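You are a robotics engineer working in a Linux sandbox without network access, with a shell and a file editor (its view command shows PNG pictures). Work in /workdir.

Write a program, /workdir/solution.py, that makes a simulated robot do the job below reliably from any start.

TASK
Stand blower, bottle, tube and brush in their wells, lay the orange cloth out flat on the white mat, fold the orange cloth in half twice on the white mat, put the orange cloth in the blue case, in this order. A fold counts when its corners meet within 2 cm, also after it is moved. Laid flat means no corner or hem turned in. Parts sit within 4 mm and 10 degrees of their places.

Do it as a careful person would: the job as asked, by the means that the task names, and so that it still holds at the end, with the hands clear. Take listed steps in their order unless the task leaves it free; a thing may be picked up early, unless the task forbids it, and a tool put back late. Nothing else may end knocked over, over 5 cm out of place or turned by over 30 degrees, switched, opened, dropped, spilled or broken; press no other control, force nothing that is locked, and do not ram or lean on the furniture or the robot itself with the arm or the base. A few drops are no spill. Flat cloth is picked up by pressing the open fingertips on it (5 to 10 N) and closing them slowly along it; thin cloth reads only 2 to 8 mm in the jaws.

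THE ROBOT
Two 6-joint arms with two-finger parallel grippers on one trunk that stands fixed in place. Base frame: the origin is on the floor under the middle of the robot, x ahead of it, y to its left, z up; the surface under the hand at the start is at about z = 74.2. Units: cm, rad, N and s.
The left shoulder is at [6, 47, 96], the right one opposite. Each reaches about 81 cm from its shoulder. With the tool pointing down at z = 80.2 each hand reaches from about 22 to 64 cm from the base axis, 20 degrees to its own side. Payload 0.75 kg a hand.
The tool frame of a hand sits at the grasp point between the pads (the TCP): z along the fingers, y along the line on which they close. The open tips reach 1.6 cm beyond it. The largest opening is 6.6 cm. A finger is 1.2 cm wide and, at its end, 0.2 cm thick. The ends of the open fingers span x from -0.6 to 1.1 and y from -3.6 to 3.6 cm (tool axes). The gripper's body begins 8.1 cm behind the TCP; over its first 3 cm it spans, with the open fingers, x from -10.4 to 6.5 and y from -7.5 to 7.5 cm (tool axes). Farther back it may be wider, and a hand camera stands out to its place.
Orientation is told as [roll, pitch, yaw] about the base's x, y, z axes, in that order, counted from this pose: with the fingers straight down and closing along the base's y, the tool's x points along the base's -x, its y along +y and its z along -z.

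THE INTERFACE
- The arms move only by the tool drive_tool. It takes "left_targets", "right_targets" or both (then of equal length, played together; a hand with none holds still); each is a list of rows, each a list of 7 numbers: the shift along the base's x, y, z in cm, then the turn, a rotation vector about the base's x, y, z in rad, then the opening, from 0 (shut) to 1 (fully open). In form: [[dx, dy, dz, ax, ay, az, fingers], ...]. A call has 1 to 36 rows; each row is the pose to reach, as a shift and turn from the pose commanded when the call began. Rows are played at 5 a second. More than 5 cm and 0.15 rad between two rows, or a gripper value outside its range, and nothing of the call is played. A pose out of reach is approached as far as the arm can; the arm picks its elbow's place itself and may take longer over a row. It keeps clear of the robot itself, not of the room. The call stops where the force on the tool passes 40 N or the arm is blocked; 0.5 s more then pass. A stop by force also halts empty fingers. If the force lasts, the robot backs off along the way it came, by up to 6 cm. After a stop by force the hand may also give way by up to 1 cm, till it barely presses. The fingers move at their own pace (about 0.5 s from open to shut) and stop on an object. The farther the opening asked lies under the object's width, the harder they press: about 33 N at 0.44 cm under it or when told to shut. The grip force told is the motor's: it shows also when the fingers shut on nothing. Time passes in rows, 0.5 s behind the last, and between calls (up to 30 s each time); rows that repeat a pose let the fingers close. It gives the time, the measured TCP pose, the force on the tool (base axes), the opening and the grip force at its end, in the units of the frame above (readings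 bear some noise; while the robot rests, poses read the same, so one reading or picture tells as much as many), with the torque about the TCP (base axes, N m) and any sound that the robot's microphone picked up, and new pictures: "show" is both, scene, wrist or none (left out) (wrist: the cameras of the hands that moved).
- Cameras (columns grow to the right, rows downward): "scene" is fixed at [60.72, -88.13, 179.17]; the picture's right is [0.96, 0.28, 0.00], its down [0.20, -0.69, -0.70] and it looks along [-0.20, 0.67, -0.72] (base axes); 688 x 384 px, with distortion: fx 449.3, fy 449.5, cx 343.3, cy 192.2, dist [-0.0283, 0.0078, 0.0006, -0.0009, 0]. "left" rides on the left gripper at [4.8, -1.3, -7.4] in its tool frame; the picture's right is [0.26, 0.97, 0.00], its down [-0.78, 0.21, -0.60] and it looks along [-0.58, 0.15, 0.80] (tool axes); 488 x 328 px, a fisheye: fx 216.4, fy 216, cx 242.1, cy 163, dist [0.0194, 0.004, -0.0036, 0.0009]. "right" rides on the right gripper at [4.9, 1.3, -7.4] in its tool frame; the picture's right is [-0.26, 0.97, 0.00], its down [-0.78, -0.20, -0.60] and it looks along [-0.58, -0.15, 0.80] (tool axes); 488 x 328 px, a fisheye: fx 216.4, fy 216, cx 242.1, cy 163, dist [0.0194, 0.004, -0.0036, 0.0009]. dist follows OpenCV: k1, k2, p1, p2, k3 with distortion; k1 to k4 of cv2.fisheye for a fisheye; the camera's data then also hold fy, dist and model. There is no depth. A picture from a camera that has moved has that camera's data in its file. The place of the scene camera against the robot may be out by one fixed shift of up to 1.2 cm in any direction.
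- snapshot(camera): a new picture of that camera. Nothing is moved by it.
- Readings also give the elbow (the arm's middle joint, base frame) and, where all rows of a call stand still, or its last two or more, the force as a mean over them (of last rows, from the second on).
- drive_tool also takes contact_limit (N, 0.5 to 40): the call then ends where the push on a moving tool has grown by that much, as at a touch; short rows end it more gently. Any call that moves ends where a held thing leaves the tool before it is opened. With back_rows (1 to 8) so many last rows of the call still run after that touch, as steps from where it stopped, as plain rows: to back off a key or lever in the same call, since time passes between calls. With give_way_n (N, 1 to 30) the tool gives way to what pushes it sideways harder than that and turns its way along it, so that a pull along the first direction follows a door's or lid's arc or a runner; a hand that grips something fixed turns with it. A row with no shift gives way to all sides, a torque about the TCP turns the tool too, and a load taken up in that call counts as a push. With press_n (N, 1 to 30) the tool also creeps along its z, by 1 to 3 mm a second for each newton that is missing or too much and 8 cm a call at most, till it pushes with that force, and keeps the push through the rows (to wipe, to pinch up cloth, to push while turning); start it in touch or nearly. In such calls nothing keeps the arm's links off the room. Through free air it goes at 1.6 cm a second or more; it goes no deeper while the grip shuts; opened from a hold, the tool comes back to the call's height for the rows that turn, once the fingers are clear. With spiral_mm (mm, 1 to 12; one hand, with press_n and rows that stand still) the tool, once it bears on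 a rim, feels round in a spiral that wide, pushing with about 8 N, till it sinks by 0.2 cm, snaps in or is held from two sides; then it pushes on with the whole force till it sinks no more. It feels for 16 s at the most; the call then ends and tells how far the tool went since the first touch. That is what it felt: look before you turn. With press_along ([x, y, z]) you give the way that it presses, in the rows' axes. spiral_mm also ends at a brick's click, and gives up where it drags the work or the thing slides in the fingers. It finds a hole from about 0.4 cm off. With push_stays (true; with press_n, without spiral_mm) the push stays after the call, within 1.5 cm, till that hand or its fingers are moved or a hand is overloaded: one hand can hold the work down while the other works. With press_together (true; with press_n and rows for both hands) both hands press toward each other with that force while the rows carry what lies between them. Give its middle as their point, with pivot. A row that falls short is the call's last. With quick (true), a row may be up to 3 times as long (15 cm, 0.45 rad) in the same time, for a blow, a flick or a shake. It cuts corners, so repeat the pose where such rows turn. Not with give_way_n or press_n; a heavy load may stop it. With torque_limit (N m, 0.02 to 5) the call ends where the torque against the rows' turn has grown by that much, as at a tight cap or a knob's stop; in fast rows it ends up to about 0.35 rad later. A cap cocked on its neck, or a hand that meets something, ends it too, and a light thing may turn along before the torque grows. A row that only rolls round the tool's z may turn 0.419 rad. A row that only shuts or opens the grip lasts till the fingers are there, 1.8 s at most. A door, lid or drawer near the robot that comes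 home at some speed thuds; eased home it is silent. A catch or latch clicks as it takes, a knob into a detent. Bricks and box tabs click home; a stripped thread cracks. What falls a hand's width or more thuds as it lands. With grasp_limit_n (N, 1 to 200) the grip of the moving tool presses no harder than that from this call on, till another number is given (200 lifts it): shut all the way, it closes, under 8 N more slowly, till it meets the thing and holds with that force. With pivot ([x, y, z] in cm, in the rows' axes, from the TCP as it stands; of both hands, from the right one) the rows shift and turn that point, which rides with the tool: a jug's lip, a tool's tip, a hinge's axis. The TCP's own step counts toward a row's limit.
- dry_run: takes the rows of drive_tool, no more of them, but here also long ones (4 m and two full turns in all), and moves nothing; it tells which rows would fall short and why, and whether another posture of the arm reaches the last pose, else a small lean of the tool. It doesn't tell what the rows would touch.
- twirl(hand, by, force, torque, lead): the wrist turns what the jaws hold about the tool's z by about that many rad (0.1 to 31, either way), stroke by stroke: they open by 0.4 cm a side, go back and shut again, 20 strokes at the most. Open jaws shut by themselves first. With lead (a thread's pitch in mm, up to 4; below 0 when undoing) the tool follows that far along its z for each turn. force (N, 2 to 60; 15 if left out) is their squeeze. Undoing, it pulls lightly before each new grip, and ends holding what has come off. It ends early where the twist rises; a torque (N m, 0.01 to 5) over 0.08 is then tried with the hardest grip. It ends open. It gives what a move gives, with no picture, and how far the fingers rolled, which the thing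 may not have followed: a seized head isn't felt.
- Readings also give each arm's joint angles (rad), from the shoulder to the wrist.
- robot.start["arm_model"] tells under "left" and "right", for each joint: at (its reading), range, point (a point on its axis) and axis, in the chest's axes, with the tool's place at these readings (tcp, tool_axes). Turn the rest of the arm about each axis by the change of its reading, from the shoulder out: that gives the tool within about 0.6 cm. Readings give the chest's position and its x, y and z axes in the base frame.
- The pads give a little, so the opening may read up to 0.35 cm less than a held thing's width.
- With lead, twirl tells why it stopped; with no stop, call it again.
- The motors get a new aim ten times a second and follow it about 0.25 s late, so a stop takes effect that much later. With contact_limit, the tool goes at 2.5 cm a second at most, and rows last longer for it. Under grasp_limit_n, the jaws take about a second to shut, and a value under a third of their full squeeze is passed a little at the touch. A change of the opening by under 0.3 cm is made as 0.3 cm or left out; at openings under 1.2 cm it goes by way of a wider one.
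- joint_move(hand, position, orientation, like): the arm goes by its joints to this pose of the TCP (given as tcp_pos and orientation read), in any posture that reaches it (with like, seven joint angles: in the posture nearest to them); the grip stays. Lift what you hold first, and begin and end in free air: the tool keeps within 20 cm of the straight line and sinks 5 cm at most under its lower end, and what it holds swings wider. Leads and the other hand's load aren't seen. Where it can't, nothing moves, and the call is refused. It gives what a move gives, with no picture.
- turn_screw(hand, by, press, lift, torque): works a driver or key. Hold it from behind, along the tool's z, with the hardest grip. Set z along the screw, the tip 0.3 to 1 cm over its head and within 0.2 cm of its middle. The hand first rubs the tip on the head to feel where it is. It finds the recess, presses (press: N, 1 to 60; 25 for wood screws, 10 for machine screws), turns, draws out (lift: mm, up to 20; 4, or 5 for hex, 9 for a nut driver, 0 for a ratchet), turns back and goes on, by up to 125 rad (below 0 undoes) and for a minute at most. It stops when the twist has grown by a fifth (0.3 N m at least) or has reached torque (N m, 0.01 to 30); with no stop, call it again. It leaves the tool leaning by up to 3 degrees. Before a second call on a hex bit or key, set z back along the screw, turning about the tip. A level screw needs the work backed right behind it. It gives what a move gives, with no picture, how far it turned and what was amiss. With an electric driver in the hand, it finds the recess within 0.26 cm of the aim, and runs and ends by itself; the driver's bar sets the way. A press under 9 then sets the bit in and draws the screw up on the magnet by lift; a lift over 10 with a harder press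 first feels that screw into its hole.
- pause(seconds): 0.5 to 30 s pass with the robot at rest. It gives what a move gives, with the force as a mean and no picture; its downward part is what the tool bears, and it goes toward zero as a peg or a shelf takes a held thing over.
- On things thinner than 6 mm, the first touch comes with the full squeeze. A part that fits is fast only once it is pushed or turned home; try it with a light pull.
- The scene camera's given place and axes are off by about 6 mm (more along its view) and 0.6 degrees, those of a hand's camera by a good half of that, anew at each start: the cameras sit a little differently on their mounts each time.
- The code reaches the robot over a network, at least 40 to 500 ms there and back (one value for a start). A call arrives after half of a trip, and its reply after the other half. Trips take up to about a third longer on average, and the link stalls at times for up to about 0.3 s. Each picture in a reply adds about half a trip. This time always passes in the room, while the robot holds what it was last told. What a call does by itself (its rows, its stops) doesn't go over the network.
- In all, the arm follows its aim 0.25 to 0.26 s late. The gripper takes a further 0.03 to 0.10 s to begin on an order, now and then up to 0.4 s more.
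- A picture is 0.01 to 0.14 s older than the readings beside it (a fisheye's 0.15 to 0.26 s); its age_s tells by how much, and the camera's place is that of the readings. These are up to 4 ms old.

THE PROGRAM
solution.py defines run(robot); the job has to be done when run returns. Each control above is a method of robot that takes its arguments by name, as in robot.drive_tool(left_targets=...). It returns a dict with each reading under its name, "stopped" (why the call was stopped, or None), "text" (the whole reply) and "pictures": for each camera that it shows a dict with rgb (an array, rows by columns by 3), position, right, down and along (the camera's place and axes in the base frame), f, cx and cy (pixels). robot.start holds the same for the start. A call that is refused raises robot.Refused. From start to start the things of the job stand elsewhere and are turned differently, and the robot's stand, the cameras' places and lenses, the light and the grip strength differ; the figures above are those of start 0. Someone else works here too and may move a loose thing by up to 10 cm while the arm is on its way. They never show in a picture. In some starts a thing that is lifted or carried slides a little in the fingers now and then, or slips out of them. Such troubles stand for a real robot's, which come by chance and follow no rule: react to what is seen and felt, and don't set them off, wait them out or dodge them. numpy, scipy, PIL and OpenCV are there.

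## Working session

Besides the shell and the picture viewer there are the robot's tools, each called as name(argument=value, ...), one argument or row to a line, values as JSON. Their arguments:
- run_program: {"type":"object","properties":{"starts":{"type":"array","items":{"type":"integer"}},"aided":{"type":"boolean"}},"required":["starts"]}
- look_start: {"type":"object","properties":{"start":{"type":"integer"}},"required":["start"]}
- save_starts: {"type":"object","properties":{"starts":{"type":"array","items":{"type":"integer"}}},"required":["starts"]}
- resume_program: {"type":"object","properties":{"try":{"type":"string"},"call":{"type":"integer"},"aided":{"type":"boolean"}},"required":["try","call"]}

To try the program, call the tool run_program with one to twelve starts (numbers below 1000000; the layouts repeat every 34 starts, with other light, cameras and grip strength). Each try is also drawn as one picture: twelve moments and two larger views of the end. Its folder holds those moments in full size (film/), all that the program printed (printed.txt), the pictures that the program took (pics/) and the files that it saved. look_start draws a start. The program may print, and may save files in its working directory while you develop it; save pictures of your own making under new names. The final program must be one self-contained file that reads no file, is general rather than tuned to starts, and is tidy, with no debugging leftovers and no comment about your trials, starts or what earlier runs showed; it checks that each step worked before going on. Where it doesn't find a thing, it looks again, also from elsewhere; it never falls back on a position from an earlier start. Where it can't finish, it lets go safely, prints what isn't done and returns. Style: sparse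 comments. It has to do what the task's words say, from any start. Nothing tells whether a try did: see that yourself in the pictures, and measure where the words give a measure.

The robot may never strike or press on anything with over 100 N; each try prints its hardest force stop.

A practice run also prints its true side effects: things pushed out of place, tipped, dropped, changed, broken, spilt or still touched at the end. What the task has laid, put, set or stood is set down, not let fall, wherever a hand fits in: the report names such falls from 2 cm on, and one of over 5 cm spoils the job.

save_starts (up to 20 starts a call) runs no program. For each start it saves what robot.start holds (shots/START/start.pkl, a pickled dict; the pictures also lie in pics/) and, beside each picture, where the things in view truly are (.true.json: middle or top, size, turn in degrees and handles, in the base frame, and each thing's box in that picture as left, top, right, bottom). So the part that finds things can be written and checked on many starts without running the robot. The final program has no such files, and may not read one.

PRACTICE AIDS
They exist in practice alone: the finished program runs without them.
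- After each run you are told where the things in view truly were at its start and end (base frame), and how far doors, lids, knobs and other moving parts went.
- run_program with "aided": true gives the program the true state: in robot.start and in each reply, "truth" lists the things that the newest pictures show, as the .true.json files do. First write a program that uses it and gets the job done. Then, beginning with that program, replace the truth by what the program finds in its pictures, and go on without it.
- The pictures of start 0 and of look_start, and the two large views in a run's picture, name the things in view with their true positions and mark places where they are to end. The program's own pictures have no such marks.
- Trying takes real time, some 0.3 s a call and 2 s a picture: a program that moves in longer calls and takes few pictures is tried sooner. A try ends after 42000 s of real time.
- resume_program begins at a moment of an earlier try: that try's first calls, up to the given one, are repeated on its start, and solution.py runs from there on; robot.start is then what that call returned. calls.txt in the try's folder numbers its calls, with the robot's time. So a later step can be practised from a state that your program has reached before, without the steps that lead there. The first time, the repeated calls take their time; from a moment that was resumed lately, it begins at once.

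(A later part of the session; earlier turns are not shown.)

```bash
cd /workdir && sed -n 1,260p src/d_items.py
```

```text
# ---------------------------------------------------------------- handling the items

PAD = np.array([0.26, 0.0, 0.6])
HAND_CORNERS = np.array([*itertools.product((-10.4, 6.5), (-7.5, 7.5), (-8.1, -12, -16, -20)), (7.5, 0, -6.5)])


class Lost(Trouble):
    """A thing is no longer where it was seen or held."""


def hand_gap(pose, opening, balls):
    """How near the hand comes to balls given as rows of (x, y, z, radius)."""
    x, y, z = ((balls[:, :3] - pose[0]) @ pose[1]).T
    back, out = TIP[2] - z, np.abs(y) - opening / 2
    finger = np.max([np.abs(x - 0.26) - 0.5 - 0.3 * np.clip(back, 0, 6), -out, 0.9 * (out - 0.3 - 0.45 * np.maximum(back, 0)), -back], 0)
    body = np.max([x - 6.5, -10.4 - x, np.abs(y) - 7.5, z + 8.1], 0)
    camera = norm(np.c_[x - 5.2, y / 1.5, z + 8.5]) - 3
    return np.min(np.min([finger, body, camera], 0) - balls[:, 3], initial=9.0)


class ItemHands(Cell):
    """Finds the items, brings them over to the right hand by way of the mat and stands them in their wells."""

    def __init__(self, robot):
        super().__init__(robot)
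        self.items, self.packed = kit(), []
        self.case = None
        self.heap = np.zeros((0, 4))
        self.held = self.holder = None
        self.askew = False

    # -- looking

    def take_turn(self, arm):
        other = self.left if arm is self.right else self.right
        if norm(other.pose[0] - self.home(other)[0]) > 3:
            self.park(other)

    def rise(self, arm, z=89.0):
        p, R = arm.pose
        if p[2] < z - 0.5:
            self.go(arm, (at_height(p, z), R))

    def viewpoint(self, arm, target, height, swing=0.0, back=0.25, dip=0.42):
        """A pose from which the target shows well clear of the fingers, or None."""
        yaw = bearing(target - arm.shoulder) + swing
        for back in np.arange(back, 1.6, 0.1):
            R = attitude(yaw, max(np.arctan(back) - dip, -0.15))
            pose = at_height(target - back * height * heading(yaw), TABLE_Z + height) - R @ arm.mount[0], R
            if arm.reaches(pose) and self.room(pose) > 1:
                return pose
        return None

    def look_at(self, arm, target, height=27.0, swing=0.0):
        pose = self.viewpoint(arm, target, height, swing)
        if pose is None:
            return None
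        self.take_turn(arm)
        self.rise(arm)
        self.go(arm, pose, grip=1.0, step=3.5, rest=2)
        return self.look(arm)

    def lookouts(self, last=None):
        """Pictures of the place where a thing was last, then of the whole table."""
        places = [] if last is None else [(last, 27, 0.5), (last, 27, -0.5)]
        places += [(self.mat.point(x, y), 36, swing) for x, y, swing in (
            (12, 34, 0), (8, 24, 0.6), (12, 44, -0.6), (-10, 40, 0), (0, 0, 0), (0, -30, 0), (15, -15, 0.5), (-12, -48, 0))]
        for target, height, swing in places:
            view = self.look_at(min(self.arms, key=lambda arm: norm(target - arm.shoulder) + 14 * arm.side), target, height, swing)
            if view:
                yield view

    def note_heap(self, view):
        grid = Grid(self.mat.point(0, 30), (24, 30), 1.0)
        cloth = ndimage.binary_opening(likeness(grid.draw(view, view.colours(), TABLE_Z + 2))[..., ORANGE] > 0.5, np.ones((4, 4)))
        if cloth.sum() > 60:
            xy = grid.xy[::2, ::2][cloth[::2, ::2]]
            self.heap = np.c_[at_height(xy, TABLE_Z + 2), np.ones(len(xy))]

    def ground(self, item, point):
        """The height of what the item rests on at this point."""
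        if self.case.gap(point) > 0:
            return self.mat.ground(point)
        on_foam = self.case.local(point)[0] > Case.HALF and norm((point - self.case.well(item))[:2]) > 1.2
        return Case.FOAM if on_foam else Case.FLOOR

    def find(self, item, views, fallen=False):
        return item.find(views, self.mat, self.ground, fallen or not item.upright)

    def locate(self, item, fallen=False):
        """Finds the item, and on the way the others that stand about."""
        views = []
        for view in self.lookouts(item.foot):
            views = views[-1:] + [view]
            self.note_heap(view)
            found = [other for other in self.items if other not in self.packed and self.find(other, views, fallen and other is item)]
            log("locate", item.name, [(o.name, o.foot, o.axis[2].round(1), round(o.share, 2)) for o in found])  #D
            if item in found and len(views) == 2:
                return
            fallen = fallen or (item.foot is not None and len(views) == 2)
        if fallen:
            raise Trouble(f"the {item.name} is nowhere to be seen")
        self.locate(item, True)

    def see_case(self, view):
        """Keeps the case's place if the picture shows it well enough."""
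        free = [item.name for item in self.items if item not in self.packed]
        fits = [self.case.matched(view, free or list(Case.WELLS))] if self.case else [(0.0, None)]
        if fits[0][0] < 0.6 and (guess := Case.guess(view, self.mat)):
            fits.append(guess.matched(view, free or list(Case.WELLS)))
        share, case = max(fits, key=lambda fit: fit[0])
        log("  case", case and case.place, round(share, 2))  #D
        if share < (0.6 if free else 0.4):
            return False
        self.place_case(case)
        return True

    def place_case(self, case):
        self.case = case
        for item in self.packed:
            item.foot = case.well(item)

    def locate_case(self):
        for height, swing in ((24, 0), (34, 0.6), (34, -0.6)):
            rough = self.case if self.case and not swing else Case.guess(self.scene(), self.mat)
            target = rough.point(Case.END - 3, 0, 0) if rough else self.mat.point(5, -30)
            view = self.look_at(self.right, target, height, swing)
            if view and self.see_case(view):
                return
        raise Trouble("the case's wells are not to be seen")

    # -- planning

    def room(self, pose):
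        """How far the hand's body keeps from the table, the case, the walls and the robot's stand."""
        corners = pose[0] + HAND_CORNERS @ pose[1].T
        x, y = self.mat.local(corners).T
        below = np.where(self.case.gap(corners) < 5, Case.RIM - 1.5, TABLE_Z) if self.case else Case.RIM
        stand = np.maximum(corners[:, 0] - STAND_X, corners[:, 2] - STAND_Z)
        return min(FAR_WALL - x.max(), SIDE_WALL - y.max(), np.min(corners[:, 2] - below), stand.min())

    def obstacles(self, but=None):
        return np.vstack([self.heap] + [item.spheres() for item in self.items if item is not but and item.foot is not None])

    @staticmethod
    def opening_for(item):
        return min(FULL_OPEN, item.width + 2.2)

    @staticmethod
    def grasp_pose(item, foot, yaw, tilt):
        R = attitude(yaw, tilt)
        return foot + item.hold * UP - R @ PAD, R

    @staticmethod
    def stand_off(item, pose):
        p, R = pose
        return p + (item.top - item.hold + 3) * UP - (3 + 5 * norm(R[:2, 2])) * np.cross(R[:, 1], UP), R

    def clearance(self, pose, above, opening, balls):
        gaps = [hand_gap((pose[0] + s * (above[0] - pose[0]), pose[1]), opening, balls) for s in (0, 0.3, 0.6, 1)]
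        return min(*gaps, self.room(pose) - 1)

    def approach(self, arm, item, foot, tilts, opening, margin=0.0):
        """The clearest (yaw, tilt) at which the hand can hold the item standing at foot, or None."""
        balls, radial, options = self.obstacles(item), bearing(foot - arm.shoulder), []
        for swing, tilt in itertools.product(np.linspace(-1.5, 1.5, 21), tilts):
            pose = self.grasp_pose(item, foot, radial + swing, tilt)
            if arm.reach(pose) < EASY_REACH + 0.8 - margin:
                above = self.stand_off(item, pose)
                gap = self.clearance(pose, above, opening, balls)
                if gap > 0.5 + 0.2 * margin:
                    cost = 2 * abs(tilt) + 0.2 * abs(swing) + 1.5 * max(0, 1.8 - gap) + 0.2 * max(0, arm.reach(pose) - 55)
                    options.append((cost, radial + swing, tilt, pose, above))
        for _, yaw, tilt, pose, above in sorted(options, key=lambda option: option[0]):
            if arm.reaches(pose, above):
                return yaw, tilt
        return None

    def mat_places(self, item, cost):
        """Places on the mat, the least crowded and costly first."""
        balls = self.obstacles(item)

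        def crowding(foot):
            return max(0, 15 - np.min(norm((balls[:, :3] - foot)[:, :2]), initial=15)) + max(0, 8 - self.case.gap(foot))

        places = [self.mat.point(x, y) for x in np.arange(-16.5, 17, 1.5) for y in np.arange(-16.5, 17, 1.5)]
        return sorted(places, key=lambda foot: crowding(foot) + cost(foot))

    def free_place(self, arm, item, tilt, start, aside=False):
        """A place on the mat with the hand's yaw there: out of the way, or where the right hand can take the item."""
        def cost(foot):
            own = arm.reach(self.grasp_pose(item, foot, bearing(foot - arm.shoulder), tilt))
            right = 0 if aside else norm((foot - self.right.shoulder)[:2])
            return max(0, own - 55) + max(0, right - 53) + 0.2 * norm(foot - self.mat.point(-6, 14 if aside else -4))

        for foot in self.mat_places(item, cost)[:400:2]:
            way = self.approach(arm, item, foot, [tilt], self.opening_for(item), 1.0)
            if way and arm.passes(start, self.grasp_pose(item, foot + 3 * UP, *way)):
                return foot, way[0]
        raise Trouble(f"there is no room on the mat for the {item.name}")

    def way_to_well(self, item):
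        """How the right hand takes the item so that it can also stand it in its well, or None."""
        for margin, tilt in itertools.product((1.5, 0.5), np.arange(0, 0.75, 0.1)):
            way = self.approach(self.right, item, item.foot, [tilt], self.opening_for(item))
            if way and self.approach(self.right, item, self.case.well(item), [tilt], item.width + 0.9, margin):
                return way
        return None

    # -- holding

    def close_on(self, arm, item):
        width = 2 * item.radius(item.hold)
        self.fingers({arm: min(1.0, (width + 0.5) / FULL_OPEN)})
        self.fingers({arm: 0.0}, rows=1, grasp_limit_n=item.squeeze)
        self.fingers({arm: 0.0}, rows=1)
        p, R = arm.pose
        foot, axis = (item.foot - p) @ R, item.axis @ R
        self.held, self.holder = (foot * [1, 0, 1], unit(axis * [1, 0, 1])), (arm, item)
        log("  closed", arm.opening, self.reading[arm.name + "_grasp_force"], foot, axis)  #D
        self.check_grip(arm, item)

    def check_grip(self, arm, item):
        if arm.opening < item.radius(item.hold):
            p, R = arm.pose
            item.foot = at_height(p + R @ self.held[0], TABLE_Z)
            raise Lost(f"the {item.name} is not in the hand")

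    def inspect(self, arm, item):
        """Sees whether the item has slid or swung in the fingers; gives the picture."""
        self.check_grip(arm, item)
        view = self.look(arm)
        p, R = view.tool
        foot, axis, zero = p + R @ self.held[0], R @ self.held[1], np.zeros(3)
        slide, side = np.r_[axis, zero], np.r_[0.04 * R[:, 1], zero]
        swing = [np.r_[0.15 * np.cross(axis, R[:, 1]), zero], np.r_[zero, 0.08 * R[:, 1]]]
        squash = np.eye(3) - np.outer(R[:, 1], R[:, 1]) * np.clip(1 - (view.opening + 0.36) / item.width, 0, 0.3)
        fits = [item.match([view], foot, axis, np.array(freedom), reaches, squash) for freedom, reaches in (
            ([0.1 * slide, side], (3, 1.5)), ([0.8 * slide, side], (16, 8, 3, 1.5)), ([0.8 * slide, side, *swing], (16, 8, 3, 1.5)))]
        best = np.argmax([fit[0][0] - handicap for fit, handicap in zip(fits, (0, 0.1, 0.2))])
        log("  held", view.opening, np.array([f[0][0] for f in fits]), best, (fits[2][1] - foot) @ R, (fits[2][2] - axis) @ R, tr(self, item, foot))  #D
        if best and fits[best][0][0] > 0.35:
            self.held = (fits[best][1] - p) @ R, fits[best][2] @ R
        self.askew = fits[best][0][0] <= 0.35 and not item.is_marked(view, foot, axis)
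        if self.askew: log("  ASKEW")  #D
        return view

    def pick(self, arm, item, pose_for, above):
        """Takes the item at the pose that pose_for gives for it, coming from above."""
        self.take_turn(arm)
        self.rise(arm)
        self.go(arm, (at_height(above[0], max(above[0][2], 89)), above[1]), above, grip=1.0, step=3, rest=2)
        view, foot, axis = self.look(arm), item.foot, item.axis
        if not self.find(item, [view]) or norm(item.foot - foot) + 3 * norm(item.axis - axis) > 1.2:
            raise Lost(f"the {item.name} is not where it was")
        log("  before", item.foot - foot, round(item.share, 2), tr(self, item, item.foot))  #D
        p, R = pose_for(item)
        self.fingers({arm: self.opening_for(item) / FULL_OPEN}, rows=1)
```

```bash
cd /workdir && sed -n 260,510p src/d_items.py; grep -n "^def \|^class " dev.py
```

```text
        self.fingers({arm: self.opening_for(item) / FULL_OPEN}, rows=1)
        if self.go(arm, (p + 3 * UP, R), (p + 1.2 * UP, R), step=1.5, contact_limit=14):
            raise Lost(f"something is in the way to the {item.name}")
        shares, foot, _ = item.match([self.look(arm)], item.foot, item.axis, 0.3 * np.eye(6)[:2])
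        log("  around", foot - item.foot, shares, tr(self, item, foot), arm.pose[0] - p)  #D
        if shares[0] < 0.15:
            raise Lost(f"the {item.name} is not between the fingers")
        item.foot = foot
        self.lower(arm, pose_for(item), (0.7, 0.3, 0))
        self.close_on(arm, item)

    def pick_standing(self, arm, item, yaw, tilt):
        def pose_for(item):
            return self.grasp_pose(item, item.foot, yaw, tilt)

        self.pick(arm, item, pose_for, self.stand_off(item, pose_for(item)))

    def holding_pose(self, foot, yaw):
        """The pose at which the held item stands upright with its foot there."""
        in_hand, axis = self.held
        R = attitude(yaw, np.arctan2(-axis[0], -axis[2]))
        return foot - R @ in_hand, R

    def foot_in(self, pose):
        return pose[0] + pose[1] @ self.held[0]

    def carry(self, arm, item, goal, lowest):
        """Takes the item to above a pose, its foot at lowest or as much higher as what is in the way needs."""
        balls, best = self.obstacles(item), (-np.inf, None)
        for z, inward in itertools.product(np.arange(lowest, TABLE_Z + 15, 1.5), (0, 7, 14)):
            first, last = ((p + (z - self.foot_in((p, R))[2]) * UP, R) for p, R in (arm.pose, goal))
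            p, R = arm.sweep(first, last, [0.5])[0]
            via = p - inward * heading(bearing(p - arm.shoulder)), R
            poses = arm.sweep(first, via, np.linspace(0.16, 1, 11)) + arm.sweep(via, last, np.linspace(0, 0.84, 11))
            feet = np.array([self.foot_in(pose) for pose in poses])
            beside = norm(feet[:, None, :2] - balls[:, :2]) - (item.width / 2 if item.upright else item.top)
            gap = min(np.min(np.maximum(beside, z - balls[:, 2]) - balls[:, 3], initial=9),
                      z - np.where(self.case.gap(feet) < item.width, Case.RIM, MAT_Z).max(),
                      0.3 + min(hand_gap(pose, arm.opening, balls) for pose in poses))
            if gap > best[0] and all(arm.inverse(*pose) is not None for pose in [first, last] + poses[::3]):
                best = gap, (first, via, last)
                if gap > 1.5:
                    break
        if best[0] < 0.3:
            raise OutOfReach(f"there is no way to carry the {item.name}")
        log("  carry at", z, inward, best[0], self.foot_in(goal))  #D
        self.go(arm, best[1][0], step=1.5)
        self.inspect(arm, item)
        self.go(arm, *best[1][1:], step=2, rest=2)

    def let_go(self, arm, item, opening):
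        self.fingers({arm: min(1.0, (arm.opening + 0.7) / FULL_OPEN)}, rows=1)
        self.fingers({arm: min(1.0, opening / FULL_OPEN)}, rows=1, grasp_limit_n=200)
        self.held, (p, R) = None, arm.pose
        self.go(arm, (p + 2.5 * UP, R), self.stand_off(item, (p, R)), step=1.5)

    def set_down(self, arm, item, foot, yaw):
        self.carry(arm, item, self.holding_pose(foot, yaw), MAT_Z + 2)
        self.inspect(arm, item)
        self.lower(arm, self.holding_pose(foot, yaw), (1.1, 0.6))
        self.go(arm, self.holding_pose(foot - 0.2 * UP, yaw), step=0.3, contact_limit=9)
        log("  set", self.foot_in(arm.pose) - foot, arm.force, tr(self, item, foot))  #D
        item.foot, item.axis = at_height(self.foot_in(arm.pose), MAT_Z), UP
        self.let_go(arm, item, self.opening_for(item))

    def put_back(self, arm, item):
        tilt = np.arctan2(-self.held[1][0], -self.held[1][2])
        self.set_down(arm, item, *self.free_place(arm, item, tilt, arm.pose))

    # -- the wells

    def press_home(self, item, yaw):
        """Lowers the held item into its well, but never the fingertips, which could not open there."""
        arm, rim = self.right, self.case.well(item) + Case.DEPTH * UP

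        def depth():
            return rim[2] - self.foot_in(arm.pose)[2]

        def sink(goal, step, force):
            p, R = self.holding_pose(rim, yaw)
            spare = (p + R @ TIP - rim)[2] - 0.5 * abs(R[2, 0]) - 0.35
            return self.go(arm, (p - min(goal, spare) * UP, R), step=step, contact_limit=force)

        self.lower(arm, self.holding_pose(rim, yaw), (2.0, 1.2))
        self.inspect(arm, item)
        self.lower(arm, self.holding_pose(rim, yaw), (0.7, 0.35))
        log("  over", self.foot_in(arm.pose) - rim, tr(self, item, self.foot_in(arm.pose)), arm.force)  #D
        sink(1.1, 0.3, 9)
        log("  in", self.foot_in(arm.pose) - rim, arm.force)  #D
        if depth() < 0.6:
            self.call("drive_tool", right_targets=[[0.0] * 7] * 3, press_n=6, press_along=[0, 0, -1], spiral_mm=4)
            log("  spiral", self.reading["stopped"], self.foot_in(arm.pose) - rim, arm.force, self.reading["t"])  #D
        self.inspect(arm, item)
        if 0.6 < depth() < Case.DEPTH - 0.25 and not self.askew:
            sink(Case.DEPTH + 0.1, 0.5, 10)
            self.inspect(arm, item)
        log("  home", self.foot_in(arm.pose) - self.case.well(item), arm.force, tr(self, item, self.case.well(item)))  #D
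        return depth() > Case.DEPTH - 0.9 and not self.askew

    def insert(self, item):
        """Stands the held item in its well; gives whether it went in."""
        arm = self.right
        for _ in range(6):
            well = self.case.well(item)
            way = self.approach(arm, item, well, [np.arctan2(-self.held[1][0], -self.held[1][2])], item.width + 0.9)
            if not way:
                break
            yaw = way[0]
            self.carry(arm, item, self.holding_pose(well + heading(yaw), yaw), Case.RIM + 3)
            if not self.see_case(self.inspect(arm, item)):
                self.go(arm, (arm.pose[0] + 8 * UP, arm.pose[1]), rest=2)
                self.see_case(self.inspect(arm, item))
            elif norm(self.case.well(item) - well) < 1.0 and not self.askew and self.press_home(item, yaw):
                item.foot, item.axis = self.case.well(item), UP
                self.let_go(arm, item, item.width + 0.9)
                return True
            if self.askew:
                break
        self.put_back(arm, item)
        return False

    def in_well(self, item):
        self.fingers({self.right: 1.0}, rows=1)
        view, well = self.look(self.right), self.case.well(item)
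        shares, foot, _ = item.match([view], well, UP, 0.5 * np.eye(6)[:2])
        log("  in well", shares, foot - well, tr(self, item, well))  #D
        return shares[0] > 0.25 and norm(foot - well) < 0.6

    # -- fallen items

    def lying_pose(self, item, foot, axis, R):
        p = foot + item.hold * axis - R @ PAD
        lowest = (p + R @ TIP)[2] - 0.5 * abs(R[2, 0])
        return p + max(0, self.ground(item, p) + 0.15 - lowest) * UP, R

    def lying_grasp(self, arm, item, foot, axis, attitudes):
        """The first of these attitudes at which the hand can take the item lying there, or None."""
        balls = np.vstack([self.obstacles(item), self.case.spheres()])
        for R in attitudes:
            pose = self.lying_pose(item, foot, axis, R)
            above = pose[0] + 9 * UP, R
            if self.clearance(pose, above, item.width + 1.5, balls) > 0.2 and arm.reaches(pose, above):
                return R
        return None

    def pick_lying(self, arm, item, R):
        def pose_for(item):
            return self.lying_pose(item, item.foot, item.axis, R)

        self.pick(arm, item, pose_for, (pose_for(item)[0] + 9 * UP, R))

    def stand_up(self, item):
        """A hand that leans over the item's top swings it upright; where none can, the item is first laid better."""
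        def over_the_top(axis):
            return [attitude(bearing(axis), lean) for lean in (-0.72, -0.62, -0.52)]

        arms = sorted(self.arms, key=lambda arm: norm(item.foot - arm.shoulder))
        for arm in arms:
            R = self.lying_grasp(arm, item, item.foot, item.axis, over_the_top(item.axis))
            if R is not None:
                self.pick_lying(arm, item, R)
                return self.put_back(arm, item)
        leans = sorted(itertools.product(np.arange(-0.4, 0.66, 0.1), (0, 0.3, -0.3, 0.6, -0.6), (0, np.pi)),
                       key=lambda option: abs(option[0]) + 2 * abs(option[1]))
        for arm in arms:
            R = self.lying_grasp(arm, item, item.foot, item.axis, [attitude(bearing(item.axis) + skew + flip, lean) for lean, skew, flip in leans])
            if R is not None:
                return self.lay_better(arm, item, R, over_the_top)
        raise Trouble(f"the fallen {item.name} is out of reach")

    def lay_better(self, arm, item, R, attitudes_for):
        along = np.cross(R[:, 1], UP) * np.sign(np.cross(R[:, 1], UP) @ item.axis)
        start = item.foot + item.hold * item.axis + 4 * UP, R
        for middle in self.mat_places(item, lambda place: 0.3 * norm(place - self.mat.point(-10, 7 * arm.side)))[:60]:
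            for swing in (0, 0.5, -0.5, 1.0, -1.0, 1.4, -1.4, 1.9, -1.9):
                axis = heading(bearing(middle - arm.shoulder) + swing)
                foot = middle + item.width / 2 * UP - item.hold * axis
                goal = self.lying_pose(item, foot, axis, rot(UP * (bearing(axis) - bearing(along))) @ R)
                if (self.lying_grasp(arm, item, foot, axis, attitudes_for(axis)) is not None
                        and self.lying_grasp(arm, item, foot, axis, [goal[1]]) is not None and arm.passes(start, goal)):
                    self.pick_lying(arm, item, R)
                    self.carry(arm, item, goal, MAT_Z + item.width / 2 + 2)
                    self.lower(arm, goal, (1.0, 0.4, -0.1), contact_limit=10)
                    item.foot, item.axis = foot, axis
                    return self.let_go(arm, item, self.opening_for(item))
        raise Trouble(f"there is no room on the mat for the fallen {item.name}")

    # -- the whole way of an item

    def fetch(self, item):
        """The left hand brings the item to the mat, or else sets aside what hems it in; gives whether it was the item."""
        others = [other for other in self.items if other not in self.packed and other.foot is not None and other.upright]
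        for thing in sorted(others, key=lambda other: norm(other.foot - item.foot)):
            way = self.approach(self.left, thing, thing.foot, np.arange(0, 1.05, 0.1), self.opening_for(thing), 0.8)
            if way:
                start = self.grasp_pose(thing, thing.foot + 3 * UP, *way)
                foot, yaw = self.free_place(self.left, thing, way[1], start, thing is not item)
                log(thing.name, "left", way, foot, yaw)  #D
                self.pick_standing(self.left, thing, *way)
                self.set_down(self.left, thing, foot, yaw)
                return thing is item
        raise Trouble(f"the {item.name} is out of reach")

    def rid_hand(self):
        """Sets a held item down on the mat, or else on whatever lies under it."""
        arm, item = self.holder
        try:
            self.put_back(arm, item)
        except Trouble:
            if self.held and arm.opening > item.radius(item.hold):
                p, R = arm.pose
                self.go(arm, (p + (TABLE_Z - self.foot_in((p, R))[2]) * UP, R), step=0.6, contact_limit=9)
                item.foot = self.foot_in(arm.pose)
            self.let_go(arm, item, FULL_OPEN)

    def pack(self, item):
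        seen = False
        for _ in range(14):
            try:
                if not seen:
                    self.locate(item)
                seen = False
                if not item.upright:
                    self.stand_up(item)
                elif norm(item.foot - self.case.well(item)) < 1.2:
                    return self.packed.append(item)
                elif way := self.way_to_well(item):
                    log(item.name, "way", way, self.reading["t"])  #D
                    self.pick_standing(self.right, item, *way)
                    if self.insert(item) and self.in_well(item):
                        return self.packed.append(item)
                    self.locate_case()
                else:
                    seen = self.fetch(item)
            except Lost as lost:
                log("LOST", lost, self.reading["t"])  #D
                self.held = None
                self.fingers({arm: max(arm.grip, 0.5) for arm in self.arms}, grasp_limit_n=200)
            except OutOfReach:
                log("UNREACHED", traceback.format_exc()[-400:])  #D
                if self.held:
                    self.rid_hand()
                self.park(*self.arms)
        raise Trouble(f"the {item.name} is not in its well")
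5:def state_of(c):
9:class U(pickle.Unpickler):
12:def plain(o):
17:def unplain(o):
25:def dump(o,name): pickle.dump(plain(o),open(name+'.pkl','wb'))
26:def load(name): return unplain(pickle.load(open(name if name.endswith('.pkl') else name+'.pkl','rb')))
27:def checkpoint(c,name):
29:def restore(cls,robot,name):
40:def truth(c,name):
42:def sheet(ims,name,cols=3,scale=1):
51:def log(*a):
53:def ct(c):
56:class Exp:
72:def pinch(c,goals,width=4.0,force=4,z=MAT_Z,hover=6,rows=6):
86:def held(c,x,z,half,turn,y=0):
89:def run2(c,*ws,**k): return c.trace({a:[w[a] for w in ws] for a in c.arms},**k)
90:def forces(c): return c.reading['left_contact_force'],c.reading['right_contact_force']
91:def lay(e,near=-15.5):
105:def reach_pinch(c,a,p,yaw):
109:def pinch2(c,goals,force=4,z=MAT_Z,rows=7,keep=1.0):
130:def overview(e,tag=''):
133:def slope(a): return np.degrees(a.pose[1][2,1])
134:def press(c,arms,rows,force):
136:def pinch3(c,a,p,cl,w,force=4,bias=0,fix=True,rows=7):
151:def unpinch(c,a,w,force=3):
154:def tr(c,item,foot):
159:def record(cls,robot,body):
188:def overlay(v,it,f,axis=UP,h=None,size=380):
197:def note(c,o):
203:def draw_note(n,k=0,size=420,half=27,o=None,label=''):
215:def snap(c,tag,*arms):
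223:def HOOK(*a): pass
224:def zoom(c,tag,p,half=60):
228:def lay_exp(robot,variants,far=1,name='029_start3'):
245:def pairs(c):
248:def seen(c,h=37):
250:def trial(c,arm,point,closing,w,press,rows=6,drift=np.zeros(3),squeeze=200,lift=3,tag='',lean=np.zeros(3),undo=True):
263:def close(c,arm,p,tag,swings=(0,),h=13):
270:def stroke(c,lines,press=2,closing=None,w=0.0,rate=.6):
281:def corners_log(c,tag):
283:def cc(c):
285:def eye(c,arm,p,yaw,dist=9,h=3.5,lean=.75):
288:def edge_trial(c,arm,edge,inward,f,slope,press=5,gap=1.0,lift=7,flip=False,lean=np.zeros(3),squeeze=200):
296:def prows(c,arm,poses,grips,press=None):
303:def finger_pose(point,R,sign,w):
306:def grip_trial(c,arm,kind,edge,inward,flip,idx,f=4,slope=.05,press=5,lift=7,push=3):
329:class Still:
331:def left_end(c): o=cc(c); return at_height([o[[1,2],0].max()+2,o[[1,2],1].max()],MAT_Z),np.array([0,-1,0.]),True,[1,2]
332:def right_hem(c): o=cc(c); return at_height([o[[0,3],0].min(),o[[0,3],1].max()+2],MAT_Z),np.array([1,0,0.]),False,[0,3]
333:def rel(c,tag):
337:def big(c,tag,arm):
339:def snap(c,tag,*arms):
344:def two(c,o,hem=2.0,fold=1.2,lean=.45,flip=0,end=1.0,press=9,back=.5,shift=0,low=2.0):
360:def one(c,o,hem=3.0,shift=0,press=9,top=16,end=-13.5,start=4):
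371:def tiny(c,tag,arm,n=8):
373:def stages(c,arm,point,closing,w=6.5,press=9,rows=2,drift=0,marks=(5.5,4.5,3.5,2.5,1.3,0),slope=0,tag=''):
385:def popq():
389:def gather(c,arm,g,press,stop,rise,rows=5):
401:def topview(c,arm,p,tag,n=8):
404:def wide(c,tag,arm,n=6):
406:def snap(c,tag,*arms):
412:def side(c,arm,p,tag,yaw=-np.pi/2,n=6,dist=6,h=4):
417:def hands(c,tag,n=6):
421:def top(c,tag,h=37,half=20):
423:def glide(c,routes,grips=None,step=1.5,rest=1,**k):
432:def relu(c,tag,u):
436:def tell(c,tag):
440:def corner_note(c,view,grid,p):
446:def held_truly(c):
```

```bash
cd /workdir && sed -n 1,55p dev.py; sed -n 159,214p dev.py; sed -n 245,249p dev.py; sed -n 281,284p dev.py; sed -n 333,336p dev.py; sed -n 385,388p dev.py; sed -n 401,460p dev.py; cat e54.py; cat cloth.py
```

```text
import pickle, time, os, glob
np.set_printoptions(suppress=True, linewidth=200, precision=2)
def state_of(c):
    d={k:v for k,v in c.__dict__.items() if k not in ('robot','left','right','arms','reading','holder','outline','packed')}; d['npacked']=[i.name for i in c.packed]
    a=[{k:v for k,v in arm.__dict__.items() if k not in ('rig','sightings','finger_edges')} for arm in c.arms]
    return d,a,{k:v for k,v in c.reading.items() if k!='pictures'}
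class U(pickle.Unpickler):
    def find_class(self,m,n):
        return globals()[n] if n in globals() and isinstance(globals()[n],type) else super().find_class(m,n)
def plain(o):
    if isinstance(o,dict): return {k:plain(v) for k,v in o.items()}
    if isinstance(o,(list,tuple)): return type(o)(plain(v) for v in o)
    if type(o).__module__==__name__: return {'__cls':type(o).__name__,**plain(o.__dict__)}
    return o
def unplain(o):
    if isinstance(o,dict):
        d={k:unplain(v) for k,v in o.items()}
        if '__cls' in d:
            x=object.__new__(globals()[d.pop('__cls')]); x.__dict__.update(d); return x
        return d
    if isinstance(o,(list,tuple)): return type(o)(unplain(v) for v in o)
    return o
def dump(o,name): pickle.dump(plain(o),open(name+'.pkl','wb'))
def load(name): return unplain(pickle.load(open(name if name.endswith('.pkl') else name+'.pkl','rb')))
def checkpoint(c,name):
    dump(state_of(c),name); print('CHECKPOINT',name,'t',c.reading['t'],flush=True)
def restore(cls,robot,name):
    d,a,rd=load(name)
    c=object.__new__(cls); c.__dict__.update(d); c.robot=robot
    c.reading={**rd,**(robot.start if robot else {})}
    c.arms=[]
    for x in a:
        arm=object.__new__(Arm); arm.__dict__.update(x); arm.rig=c; arm.sightings=[]; arm.finger_edges=None; c.arms.append(arm)
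    c.arms=tuple(c.arms); c.left,c.right=c.arms
    c.packed=[i for i in c.items if i.name in d.get('npacked',[p.name for p in d.get('packed',[])])]; c.holder=c.outline=None; c.cloth_state='x'
    if len(c.packed)==4: c.heap=c.heap[:0]
    return c
def truth(c,name):
    return next((t for t in c.reading.get('truth',[]) if name in t['name']),None)
def sheet(ims,name,cols=3,scale=1):
    ims=[np.nan_to_num(i).clip(0,255).astype(np.uint8) for i in ims]
    ims=[cv2.cvtColor(i,8) if i.ndim==2 else i for i in ims]
    H=max(i.shape[0] for i in ims); W=max(i.shape[1] for i in ims)
    ims=[cv2.copyMakeBorder(i,0,H-i.shape[0],0,W-i.shape[1],0) for i in ims]
    while len(ims)%cols: ims.append(ims[0]*0)
    im=np.vstack([np.hstack(ims[i:i+cols]) for i in range(0,len(ims),cols)])
    if scale!=1: im=cv2.resize(im,None,fx=scale,fy=scale,interpolation=cv2.INTER_AREA if scale<1 else cv2.INTER_CUBIC)
    cv2.imwrite(name,im[:,:,::-1])
def log(*a):
    print(*[str(x).replace('np.float64','').replace('array','') if not isinstance(x,float) else round(x,2) for x in a],file=open('log.txt','a'),flush=True)
def ct(c):
    t=truth(c,'cloth')
    return t and f"own {t['own_corners']} open {t['lies_open']} top {t['top_z']}"
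def record(cls,robot,body):
    c=cls(robot) if isinstance(cls,type) else cls; c0=Rig.look; shots=[]
    def look(self,arm):
        v=c0(self,arm); v.truth=self.reading.get('truth'); v.t=self.reading['t']; shots.append(v); return v
    Rig.look=look
    call0=Rig.call; n=[0]
    def call(self,tool,**k):
        r=call0(self,tool,**k); n[0]+=1
        m=truth(self,'mat')
        if m and self.mat is not None and hasattr(self,'calibrated') and not hasattr(self,'off'): self.off=self.mat.centre-m['top']
        if r.get('stopped') and 'contact_limit' not in k: log('STOP',n[0],r['stopped'])
        return r
    Rig.call=call; Rig.ncalls=n
    f0=Rig.follow
    def follow(self,paths,*a,**k):
        if len(getattr(self,'packed',[]))==4:
            B=self.obstacles(); who=[f.name for f in traceback.extract_stack()[-5:-1]]
            if self.right in paths:
                g=min((norm((p+HAND_BALLS[:,:3]@R.T)[:,None]-B[:,:3])-HAND_BALLS[:,3:]-B[:,3]).min() for p,R in paths[self.right])
                if g<2: log('NEAR items',float(g),*who)
            N=len(next(iter(paths.values()))); P={a:paths.get(a,[a.pose]*N) for a in self.arms}
            g=min(arms_gap({a:P[a][i] for a in P}) for i in range(N))
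            if g<.5: log('NEAR arms',float(g),*who)
        return f0(self,paths,*a,**k)
    Rig.follow=follow
    try: body(c)
    except Exception as ex:
        log('FAILED',c.reading['t'],traceback.format_exc()[-600:]); print('FAILED',repr(ex))
    dump(shots,'shots')
def overlay(v,it,f,axis=UP,h=None,size=380):
    R=axes_about(axis); P,O,C=it.outline((v.p-f)@R); P=f+P@R.T; ok,px,n=v.edges(P,O@R.T,C,3); uv=v.project(P)
    m=(uv.max(0)+uv.min(0))/2; h=h or max(25,np.ptp(uv,axis=0).max()*.6); S=size/2/h
    im=cv2.warpAffine(v.rgb,np.array([[S,0,-S*(m[0]-h)],[0,S,-S*(m[1]-h)]],float),(size,size),flags=cv2.INTER_CUBIC)
    for u,o,p in zip(uv,ok,px):
        cv2.circle(im,tuple(map(int,(u-m+h)*S)),1,(0,0,255) if o else (255,0,0),-1)
        if o: cv2.circle(im,tuple(map(int,(p-m+h)*S)),1,(255,255,0),-1)
    return im
NOTES=[]
def note(c,o):
    t=truth(c,'cloth'); own=np.array(t['own_corners'])+getattr(c,'off',0) if t else None
    NOTES.append(dict(views=o.views,centre=o.centre,own=own,t=c.reading['t'],open=t and t['lies_open'],top=t and t['top_z'],mat=c.mat))
    dump(NOTES[-1],'note%02d'%(len(NOTES)-1))
    log('SEEN',len(NOTES)-1,c.reading['t'],'area',round(o.area),o.whole,t and (t['lies_open'],t['top_z']),
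        ' '.join(f"{i}:{v.score:.2f}"+('*%d'%norm(own-v.point).argmin() if t and norm(own-v.point).min()<1.2 else '') for i,v in enumerate(o.vertices)))
def draw_note(n,k=0,size=420,half=27,o=None,label=''):
    o=o or Outline(n['views'],n['centre']); g=Grid(o.centre,half,2*half/size); v=o.views[k]
    im=np.nan_to_num(g.draw(v,v.rgb.astype(np.float32),MAT_Z+.1)).clip(0,255).astype(np.uint8)[::-1,::-1].copy()
    px=lambda p: tuple(int(x) for x in (size-g.cell(p))[::-1])
    for p in o.points[::3]: cv2.circle(im,px(p),0,(0,0,255),-1)
    for i,x in enumerate(o.vertices):
        cv2.putText(im,f'{i}:{x.score:.1f}',tuple(np.add(px(x.point+2.2*x.outward),(-14,4)).tolist()),0,.42,(0,0,160),1)
    if n['own'] is not None:
        for i,p in enumerate(n['own']): cv2.circle(im,px(p),5,(0,255,255),1)
    cv2.putText(im,f"{label} {n['open']}",(4,16),0,.55,(255,0,255),2)
    return im
SNAPS=[]
def pairs(c):
    if not truth(c,'cloth'): return None
    o=np.array(truth(c,'cloth')['own_corners']); return np.array([norm(o[i]-o[j]) for i,j in ((0,1),(1,2),(2,3),(3,0),(0,2),(1,3))])
def seen(c,h=37):
    o=c.see_cloth(h); log('   sides',o.sides(),*o.dents(),'pairs',pairs(c),ct(c)); return o
def corners_log(c,tag):
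    log(tag,ct(c),'pairs',pairs(c),[a.opening for a in c.arms])
def cc(c):
    t=truth(c,'cloth'); return np.array(t['own_corners'])+getattr(c,'off',0)
def rel(c,tag):
    if not truth(c,'cloth'): return log(tag,[(a.opening,c.reading[a.name+'_grasp_force']) for a in c.arms if a.opening<1.5])
    o=cc(c); m=o.mean(0); p=pairs(c)
    log(tag,'mid',m[:2],' '.join(f'{i}:({a:.1f} {b:.1f} {z:.1f})' for i,(a,b,z) in enumerate(np.c_[(o-m)[:,:2],o[:,2]-MAT_Z])),'pairs',p,[(a.opening,c.reading[a.name+'_grasp_force']) for a in c.arms if a.opening<1.5],'top',truth(c,'cloth')['top_z'])
def popq():
    with open('/workdir/queue.json','r+') as f:
        fcntl.flock(f,fcntl.LOCK_EX); q=json.load(f); v=q.pop(0); f.seek(0); f.truncate(); json.dump(q,f)
    return v
def topview(c,arm,p,tag,n=8):
    v=c.look_at(arm,p,24); g=Grid(p,13,26/196); im=np.nan_to_num(g.draw(v,v.rgb.astype(np.float32),MAT_Z+.3)).clip(0,255).astype(np.uint8)[::-1,::-1].copy()
    SNAPS.append(im); sheet(SNAPS,'sheet.png',n,1)
def wide(c,tag,arm,n=6):
    im=c.look(arm).rgb[0:250,90:400]; im=cv2.resize(im,(260,210),interpolation=cv2.INTER_AREA); cv2.putText(im,tag,(3,14),0,.45,(0,0,255),1); SNAPS.append(im); sheet(SNAPS,'sheet.png',n,1)
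def snap(c,tag,*arms):
    v=c.scene(); t=truth(c,'cloth'); p=np.array(t['centre']) if t else c.cloth_at
    u=v.project(p).astype(int); im=cv2.copyMakeBorder(v.rgb,100,100,100,100,0)[u[1]+45:u[1]+150,u[0]+35:u[0]+165]
    im=cv2.resize(im,(260,210),interpolation=cv2.INTER_CUBIC); cv2.putText(im,f'{len(NOTES)} {tag}',(5,20),0,.6,(255,255,0),2); SNAPS.append(im); sheet(SNAPS,"sheet.png",6,1)
    for a in arms: wide(c,tag,a)
V={}
def side(c,arm,p,tag,yaw=-np.pi/2,n=6,dist=6,h=4):
    eye(c,arm,p,yaw,dist,h,.6); c.call('pause',seconds=.5); v=c.look(arm); u=v.project(p).astype(int)
    im=cv2.copyMakeBorder(v.rgb,150,150,150,150,0)[u[1]+150-45:u[1]+150+65,u[0]+150-95:u[0]+150+95]; im=cv2.resize(im[::-1,::-1],(260,150),interpolation=cv2.INTER_CUBIC)
    cv2.putText(im,tag,(3,14),0,.45,(0,0,255),1); SNAPS.append(im); sheet(SNAPS,'sheet.png',n,1); rel(c,tag)
    c.go(arm,(arm.pose[0]+7*UP,arm.pose[1]),step=3)
def hands(c,tag,n=6):
    for a in c.arms:
        im=c.look(a).rgb[40:240,120:370][::-1,::-1]; im=cv2.resize(im,(260,210),interpolation=cv2.INTER_CUBIC); cv2.putText(im,a.name[0]+' '+tag,(3,14),0,.45,(0,0,255),1); SNAPS.append(im)
    sheet(SNAPS,'sheet.png',n,1)
def top(c,tag,h=37,half=20):
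    o=c.see_cloth(h); log('   shape',o.sides(),*o.dents()); rel(c,tag); SNAPS.append(draw_note(NOTES[-1],0,210,half,o,label=tag)); sheet(SNAPS,'sheet.png',6); return o
def glide(c,routes,grips=None,step=1.5,rest=1,**k):
    routes={a:[a.pose]+list(r) for a,r in routes.items()}; paths={a:[] for a in routes}
    for leg in range(len(next(iter(routes.values())))-1):
        n=int(max(max(norm(r[leg+1][0]-r[leg][0])/step,norm(rotvec(r[leg+1][1]@r[leg][1].T))/.09) for r in routes.values()))+1
        for a,r in routes.items():
            (p,R),(q,S)=r[leg:leg+2]; p=p+R@TIP; q=q+S@TIP
            for s in np.linspace(0,1,n+1)[1:]:
                T=rot(s*rotvec(S@R.T))@R; paths[a].append((p+s*(q-p)-T@TIP,T))
    return c.follow(paths,grips,rest,**k)
def relu(c,tag,u):
    if not truth(c,'cloth'): return
    o=cc(c); m=o.mean(0); v=np.cross(UP,u)
    log(f'{tag:8}',' '.join(f'{i}:({(p-m)@u:.1f} {(p-m)@v:.1f} {p[2]-MAT_Z:.1f})' for i,p in enumerate(o)),'max',round(float(pairs(c).max()),1),[a.opening for a in c.arms],'top',truth(c,'cloth')['top_z'])
def tell(c,tag):
    if not truth(c,'cloth'): return log(f'  {tag:8}',[a.opening for a in c.arms])
    o=c.mat.centre
    log(f'  {tag:8}',' '.join('%d:(%.1f %.1f %.1f)'%(i,*p) for i,p in enumerate(cc(c)-o)),'max',round(float(pairs(c).max()),1),[a.opening for a in c.arms],'R (%.1f %.1f %.1f)'%tuple(c.right.tip-o),'L (%.1f %.1f %.1f)'%tuple(c.left.tip-o),'top',truth(c,'cloth')['top_z'],(b:=truth(c,'blower')) and b['centre'][:2])
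def corner_note(c,view,grid,p):
    im=cv2.resize(np.nan_to_num(grid.draw(view,view.colours(),MAT_Z+.15)).clip(0,255).astype(np.uint8)[::-1,::-1],(210,210)); px=lambda q: tuple(int(x) for x in (210-grid.cell(q)*210/grid.shape[0])[::-1])
    cv2.circle(im,px(p),3,(0,0,255),-1); log('  corner',c.mat.local(p))
    for q in cc(c) if truth(c,'cloth') else []:
        if q[2]<MAT_Z+1: cv2.circle(im,px(q),4,(0,255,255),1)
    SNAPS.append(im)
def held_truly(c):
    if not truth(c,'cloth'): return ''
    o=cc(c); o=o[np.argsort(norm(o-c.right.tip))[:2]]; return ((o-c.right.tip)@c.right.pose[1]).ravel()
def run(robot):
    e=Exp(robot,'/workdir/runs/029_start3/packed'); V.update(popq()); log('SEEN 0 VARIANT',V)
    def show(c):
        o=seen(c,27); return o
    def body(c):
        c.cloth_at=c.mat.point(2,0); c.first_fold(c.see_cloth()); ol=c.see_cloth(32); tell(c,'half')
        c.second_fold(ol); c.stow(show(c)); show(c)
    record(e.c,robot,body)
def run(robot):
    e=Exp(robot,'/workdir/runs/NAME/packed')
    def body(c):
        c.pack_cloth(); c.park(*c.arms); log('DONE',c.reading['t'],c.ncalls)
    record(e.c,robot,body)
```

```bash
cd /workdir && cat t15.py; for d in runs/116_start*; do echo $d; grep -E "^SEEN|shape|STEP|^lay" $d/log.txt | awk '/SEEN/{s=$0} /shape/{print substr(s,1,50), $0} /STEP smooth|STEP first|STEP second|STEP stow|^lay/{print "      ", substr($0,1,60)}' | awk '$5>740 || /STEP/' | cut -c1-170; done
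```

```text
from lib import *
import sys
ims=[]
for a in sys.argv[1:]:
    r,i=a.split(':'); n=load(f'runs/{r}/note{int(i):02d}')
    for k in (0,1): ims.append(draw_note(n,k,395,20,label=a[9:]))
sheet(ims,'v/a.png',4)
runs/116_start69
       lay 4 0 0.3 False [0, 3] 0.22 -1.0 0
SEEN 2 542.8 area 808 True (0.95, 76.0) 0:0.01 1:0    shape 0 [26.36 29.31 29.54 29.13] [1.14 1.31 0.44 0.4 ] 0.49 CALL [307]
       STEP smooth
runs/116_start70
       lay 3 1 0.03 False [0, 1] -0.04 1.0 0
       lay 3 4 0.79 True [0, 3] -0.87 -1.0 0
SEEN 3 551.5 area 815 True (0.96, 75.8) 0:0.31*0 1    shape 0 [27.85 28.69 29.34 28.46] [-0.31  1.02  0.86  0.77] 0.34 CALL [329]
       STEP smooth
runs/116_start72
runs/116_start73
       lay 3 0 0.31 False [0, 0] 0.18 -1.0 0
       lay 3 2 3.23 True [0, 0] 0.56 1.0 0
       lay 4 3 3.04 True [0, 1] 0.82 1.0 0
SEEN 4 634.8 area 807 True (0.95, 75.3) 0:0.50*3 1    shape 0 [29.35 29.14 27.11 28.2 ] [0.42 0.47 0.59 0.27] 0.51 CALL [387]
       STEP smooth
runs/116_start74
       lay 3 0 0.05 False [0, 0] 0.13 -1.0 0
       lay 1 3 0.32 False [0, 3] -0.63 1.0 0
       lay 3 1 0.66 False [3, 1] -0.25 1.0 0
       lay 3 2 0.11 False [0, 3] -0.17 1.0 0
       lay 3 0 2.14 True [0, 0] 0.04 -1.0 0
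SEEN 6 836.8 area 824 True (0.98, 75.5) 0:0.63*2 1    shape 0 [28.43 27.94 29.52 29.25] [0.64 0.91 0.38 0.95] 0.48 CALL [424]
       STEP smooth
runs/116_start75
       lay 1 0 0.11 False [0, 0] -0.19 1.0 0
       lay 2 1 0.05 False [0, 0] -0.17 1.0 0
       lay 3 2 0.14 False [0, 0] -0.23 1.0 0
       lay 4 1 0.48 True [0, 1] 0.11 -1.0 0
       lay 5 0 0.46 False [0, 0] -0.25 -1.0 0
SEEN 9 828.1 area 755 True (0.92, 76.3) 0:0.70*3 1    shape 0 [25.48 27.53 27.77 29.61] [0.55 0.21 1.21 0.48] 0.74 CALL [464]
       lay 3 0 4.94 True [0, 0] 0.06 -1.0 0
SEEN 10 875.4 area 801 True (0.96, 76.3) 0:0.75*3     shape 0 [28.35 28.68 27.57 29.03] [0.01 0.45 1.3  0.45] 0.34 CALL [487]
       STEP smooth
runs/116_start76
runs/116_start77
       lay 3 1 0.06 False [0, 0] 0.33 -1.0 0
       lay 2 1 0.19 True [0, 0] -0.46 1.0 0
       lay 2 4 0.16 False [3, 0] -0.78 -1.0 0
SEEN 4 672.0 area 810 True (0.96, 76.3) 0:0.71*2 1    shape 0 [28.07 28.51 28.19 29.57] [0.31 2.13 0.42 0.09] 1.49 CALL [368]
       STEP smooth
runs/116_start79
       lay 1 0 0.31 True [0, 0] -0.31 1.0 0
       lay 4 3 1.1 True [0, 0] 0.06 1.0 0
       lay 2 1 0.18 False [0, 0] 0.03 1.0 0
       lay 2 0 0.23 False [0, 3] 0.75 -1.0 0
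       lay 3 4 2.51 True [0, 3] -1.6 -1.0 0
SEEN 6 682.7 area 835 True (0.97, 75.7) 0:0.81*2 1    shape 0 [29.32 28.36 28.93 29.46] [0.78 1.51 0.54 0.02] 0.72 CALL [408]
       STEP smooth
SEEN 7 718.6 area 843 True (0.98, 74.9) 0:0.82*2 1    shape 0 [28.8  28.96 29.4  29.08] [0.48 0.42 0.45 0.12] 0.16 CALL [428]
       STEP first_fold
       STEP second_fold
       STEP stow
       STEP stow
runs/116_start86
       lay 3 1 0.14 False [0, 0] -0.31 1.0 0
       lay 4 0 0.5 False [0, 0] 0.61 -1.0 0
       lay 2 1 0.83 False [1, 0] -0.36 1.0 0
       lay 2 1 1.34 False [2, 1] 0.01 1.0 0
SEEN 5 747.1 area 786 True (0.92, 76.5) 0:0.87*2 1    shape 0 [26.14 28.97 28.16 29.07] [0.45 0.23 0.38 0.44] 0.26 CALL [390]
       STEP smooth
runs/116_start87
       lay 2 1 1.29 True [0, 0] -0.34 1.0 0
SEEN 2 473.8 area 797 True (0.95, 76.4) 0:0.83*2 1    shape 0 [27.46 27.69 29.12 28.63] [0.24 0.36 0.61 0.76] 0.34 CALL [297]
       STEP smooth
runs/116_start99
       lay 4 2 0.09 False [0, 0] -0.27 1.0 0
       lay 4 2 0.09 False [0, 2] -0.11 1.0 0
       lay 7 1 0.12 False [1, 3] 0.55 -1.0 0
       lay 5 3 0.6 False [0, 3] 0.92 1.0 0
       lay 3 1 0.2 False [0, 2] 0.94 1.0 0
       lay 6 4 4.01 True [0, 0] -0.11 1.0 0
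       lay 9 6 0.01 False [0, 0] -0.29 1.0 1
       lay 5 6 2.0 True [0, 3] -1.35 -1.0 0
       lay 5 6 1.19 True [0, 3] -1.35 -1.0 0
       lay 6 7 2.68 True [1, 0] -1.75 -1.0 0
SEEN 11 1140.0 area 761 True (0.93, 77.0) 0:0.00 1    shape 0 [27.63 27.92 28.01 27.  ] [0.21 0.53 0.63 0.18] 1.28 CALL [671]
       STEP smooth
```

```bash
cd /workdir && cat > t17.py <<'E'
from lib import *
import sys
ims=[]
for a in sys.argv[1:]:
    r,i=a.split(':'); n=load(f'runs/{r}/note{int(i):02d}')
    ims.append(draw_note(n,0,395,21,label=a[4:]))
sheet(ims,'v/a.png',4)
E
python3 t17.py 116_start69:2 116_start70:3 116_start73:4 116_start74:6 116_start75:9 116_start75:10 116_start77:4 116_start79:6 116_start79:7 116_start86:5 116_start87:2 116_start99:11
```

```text
(no output)
```

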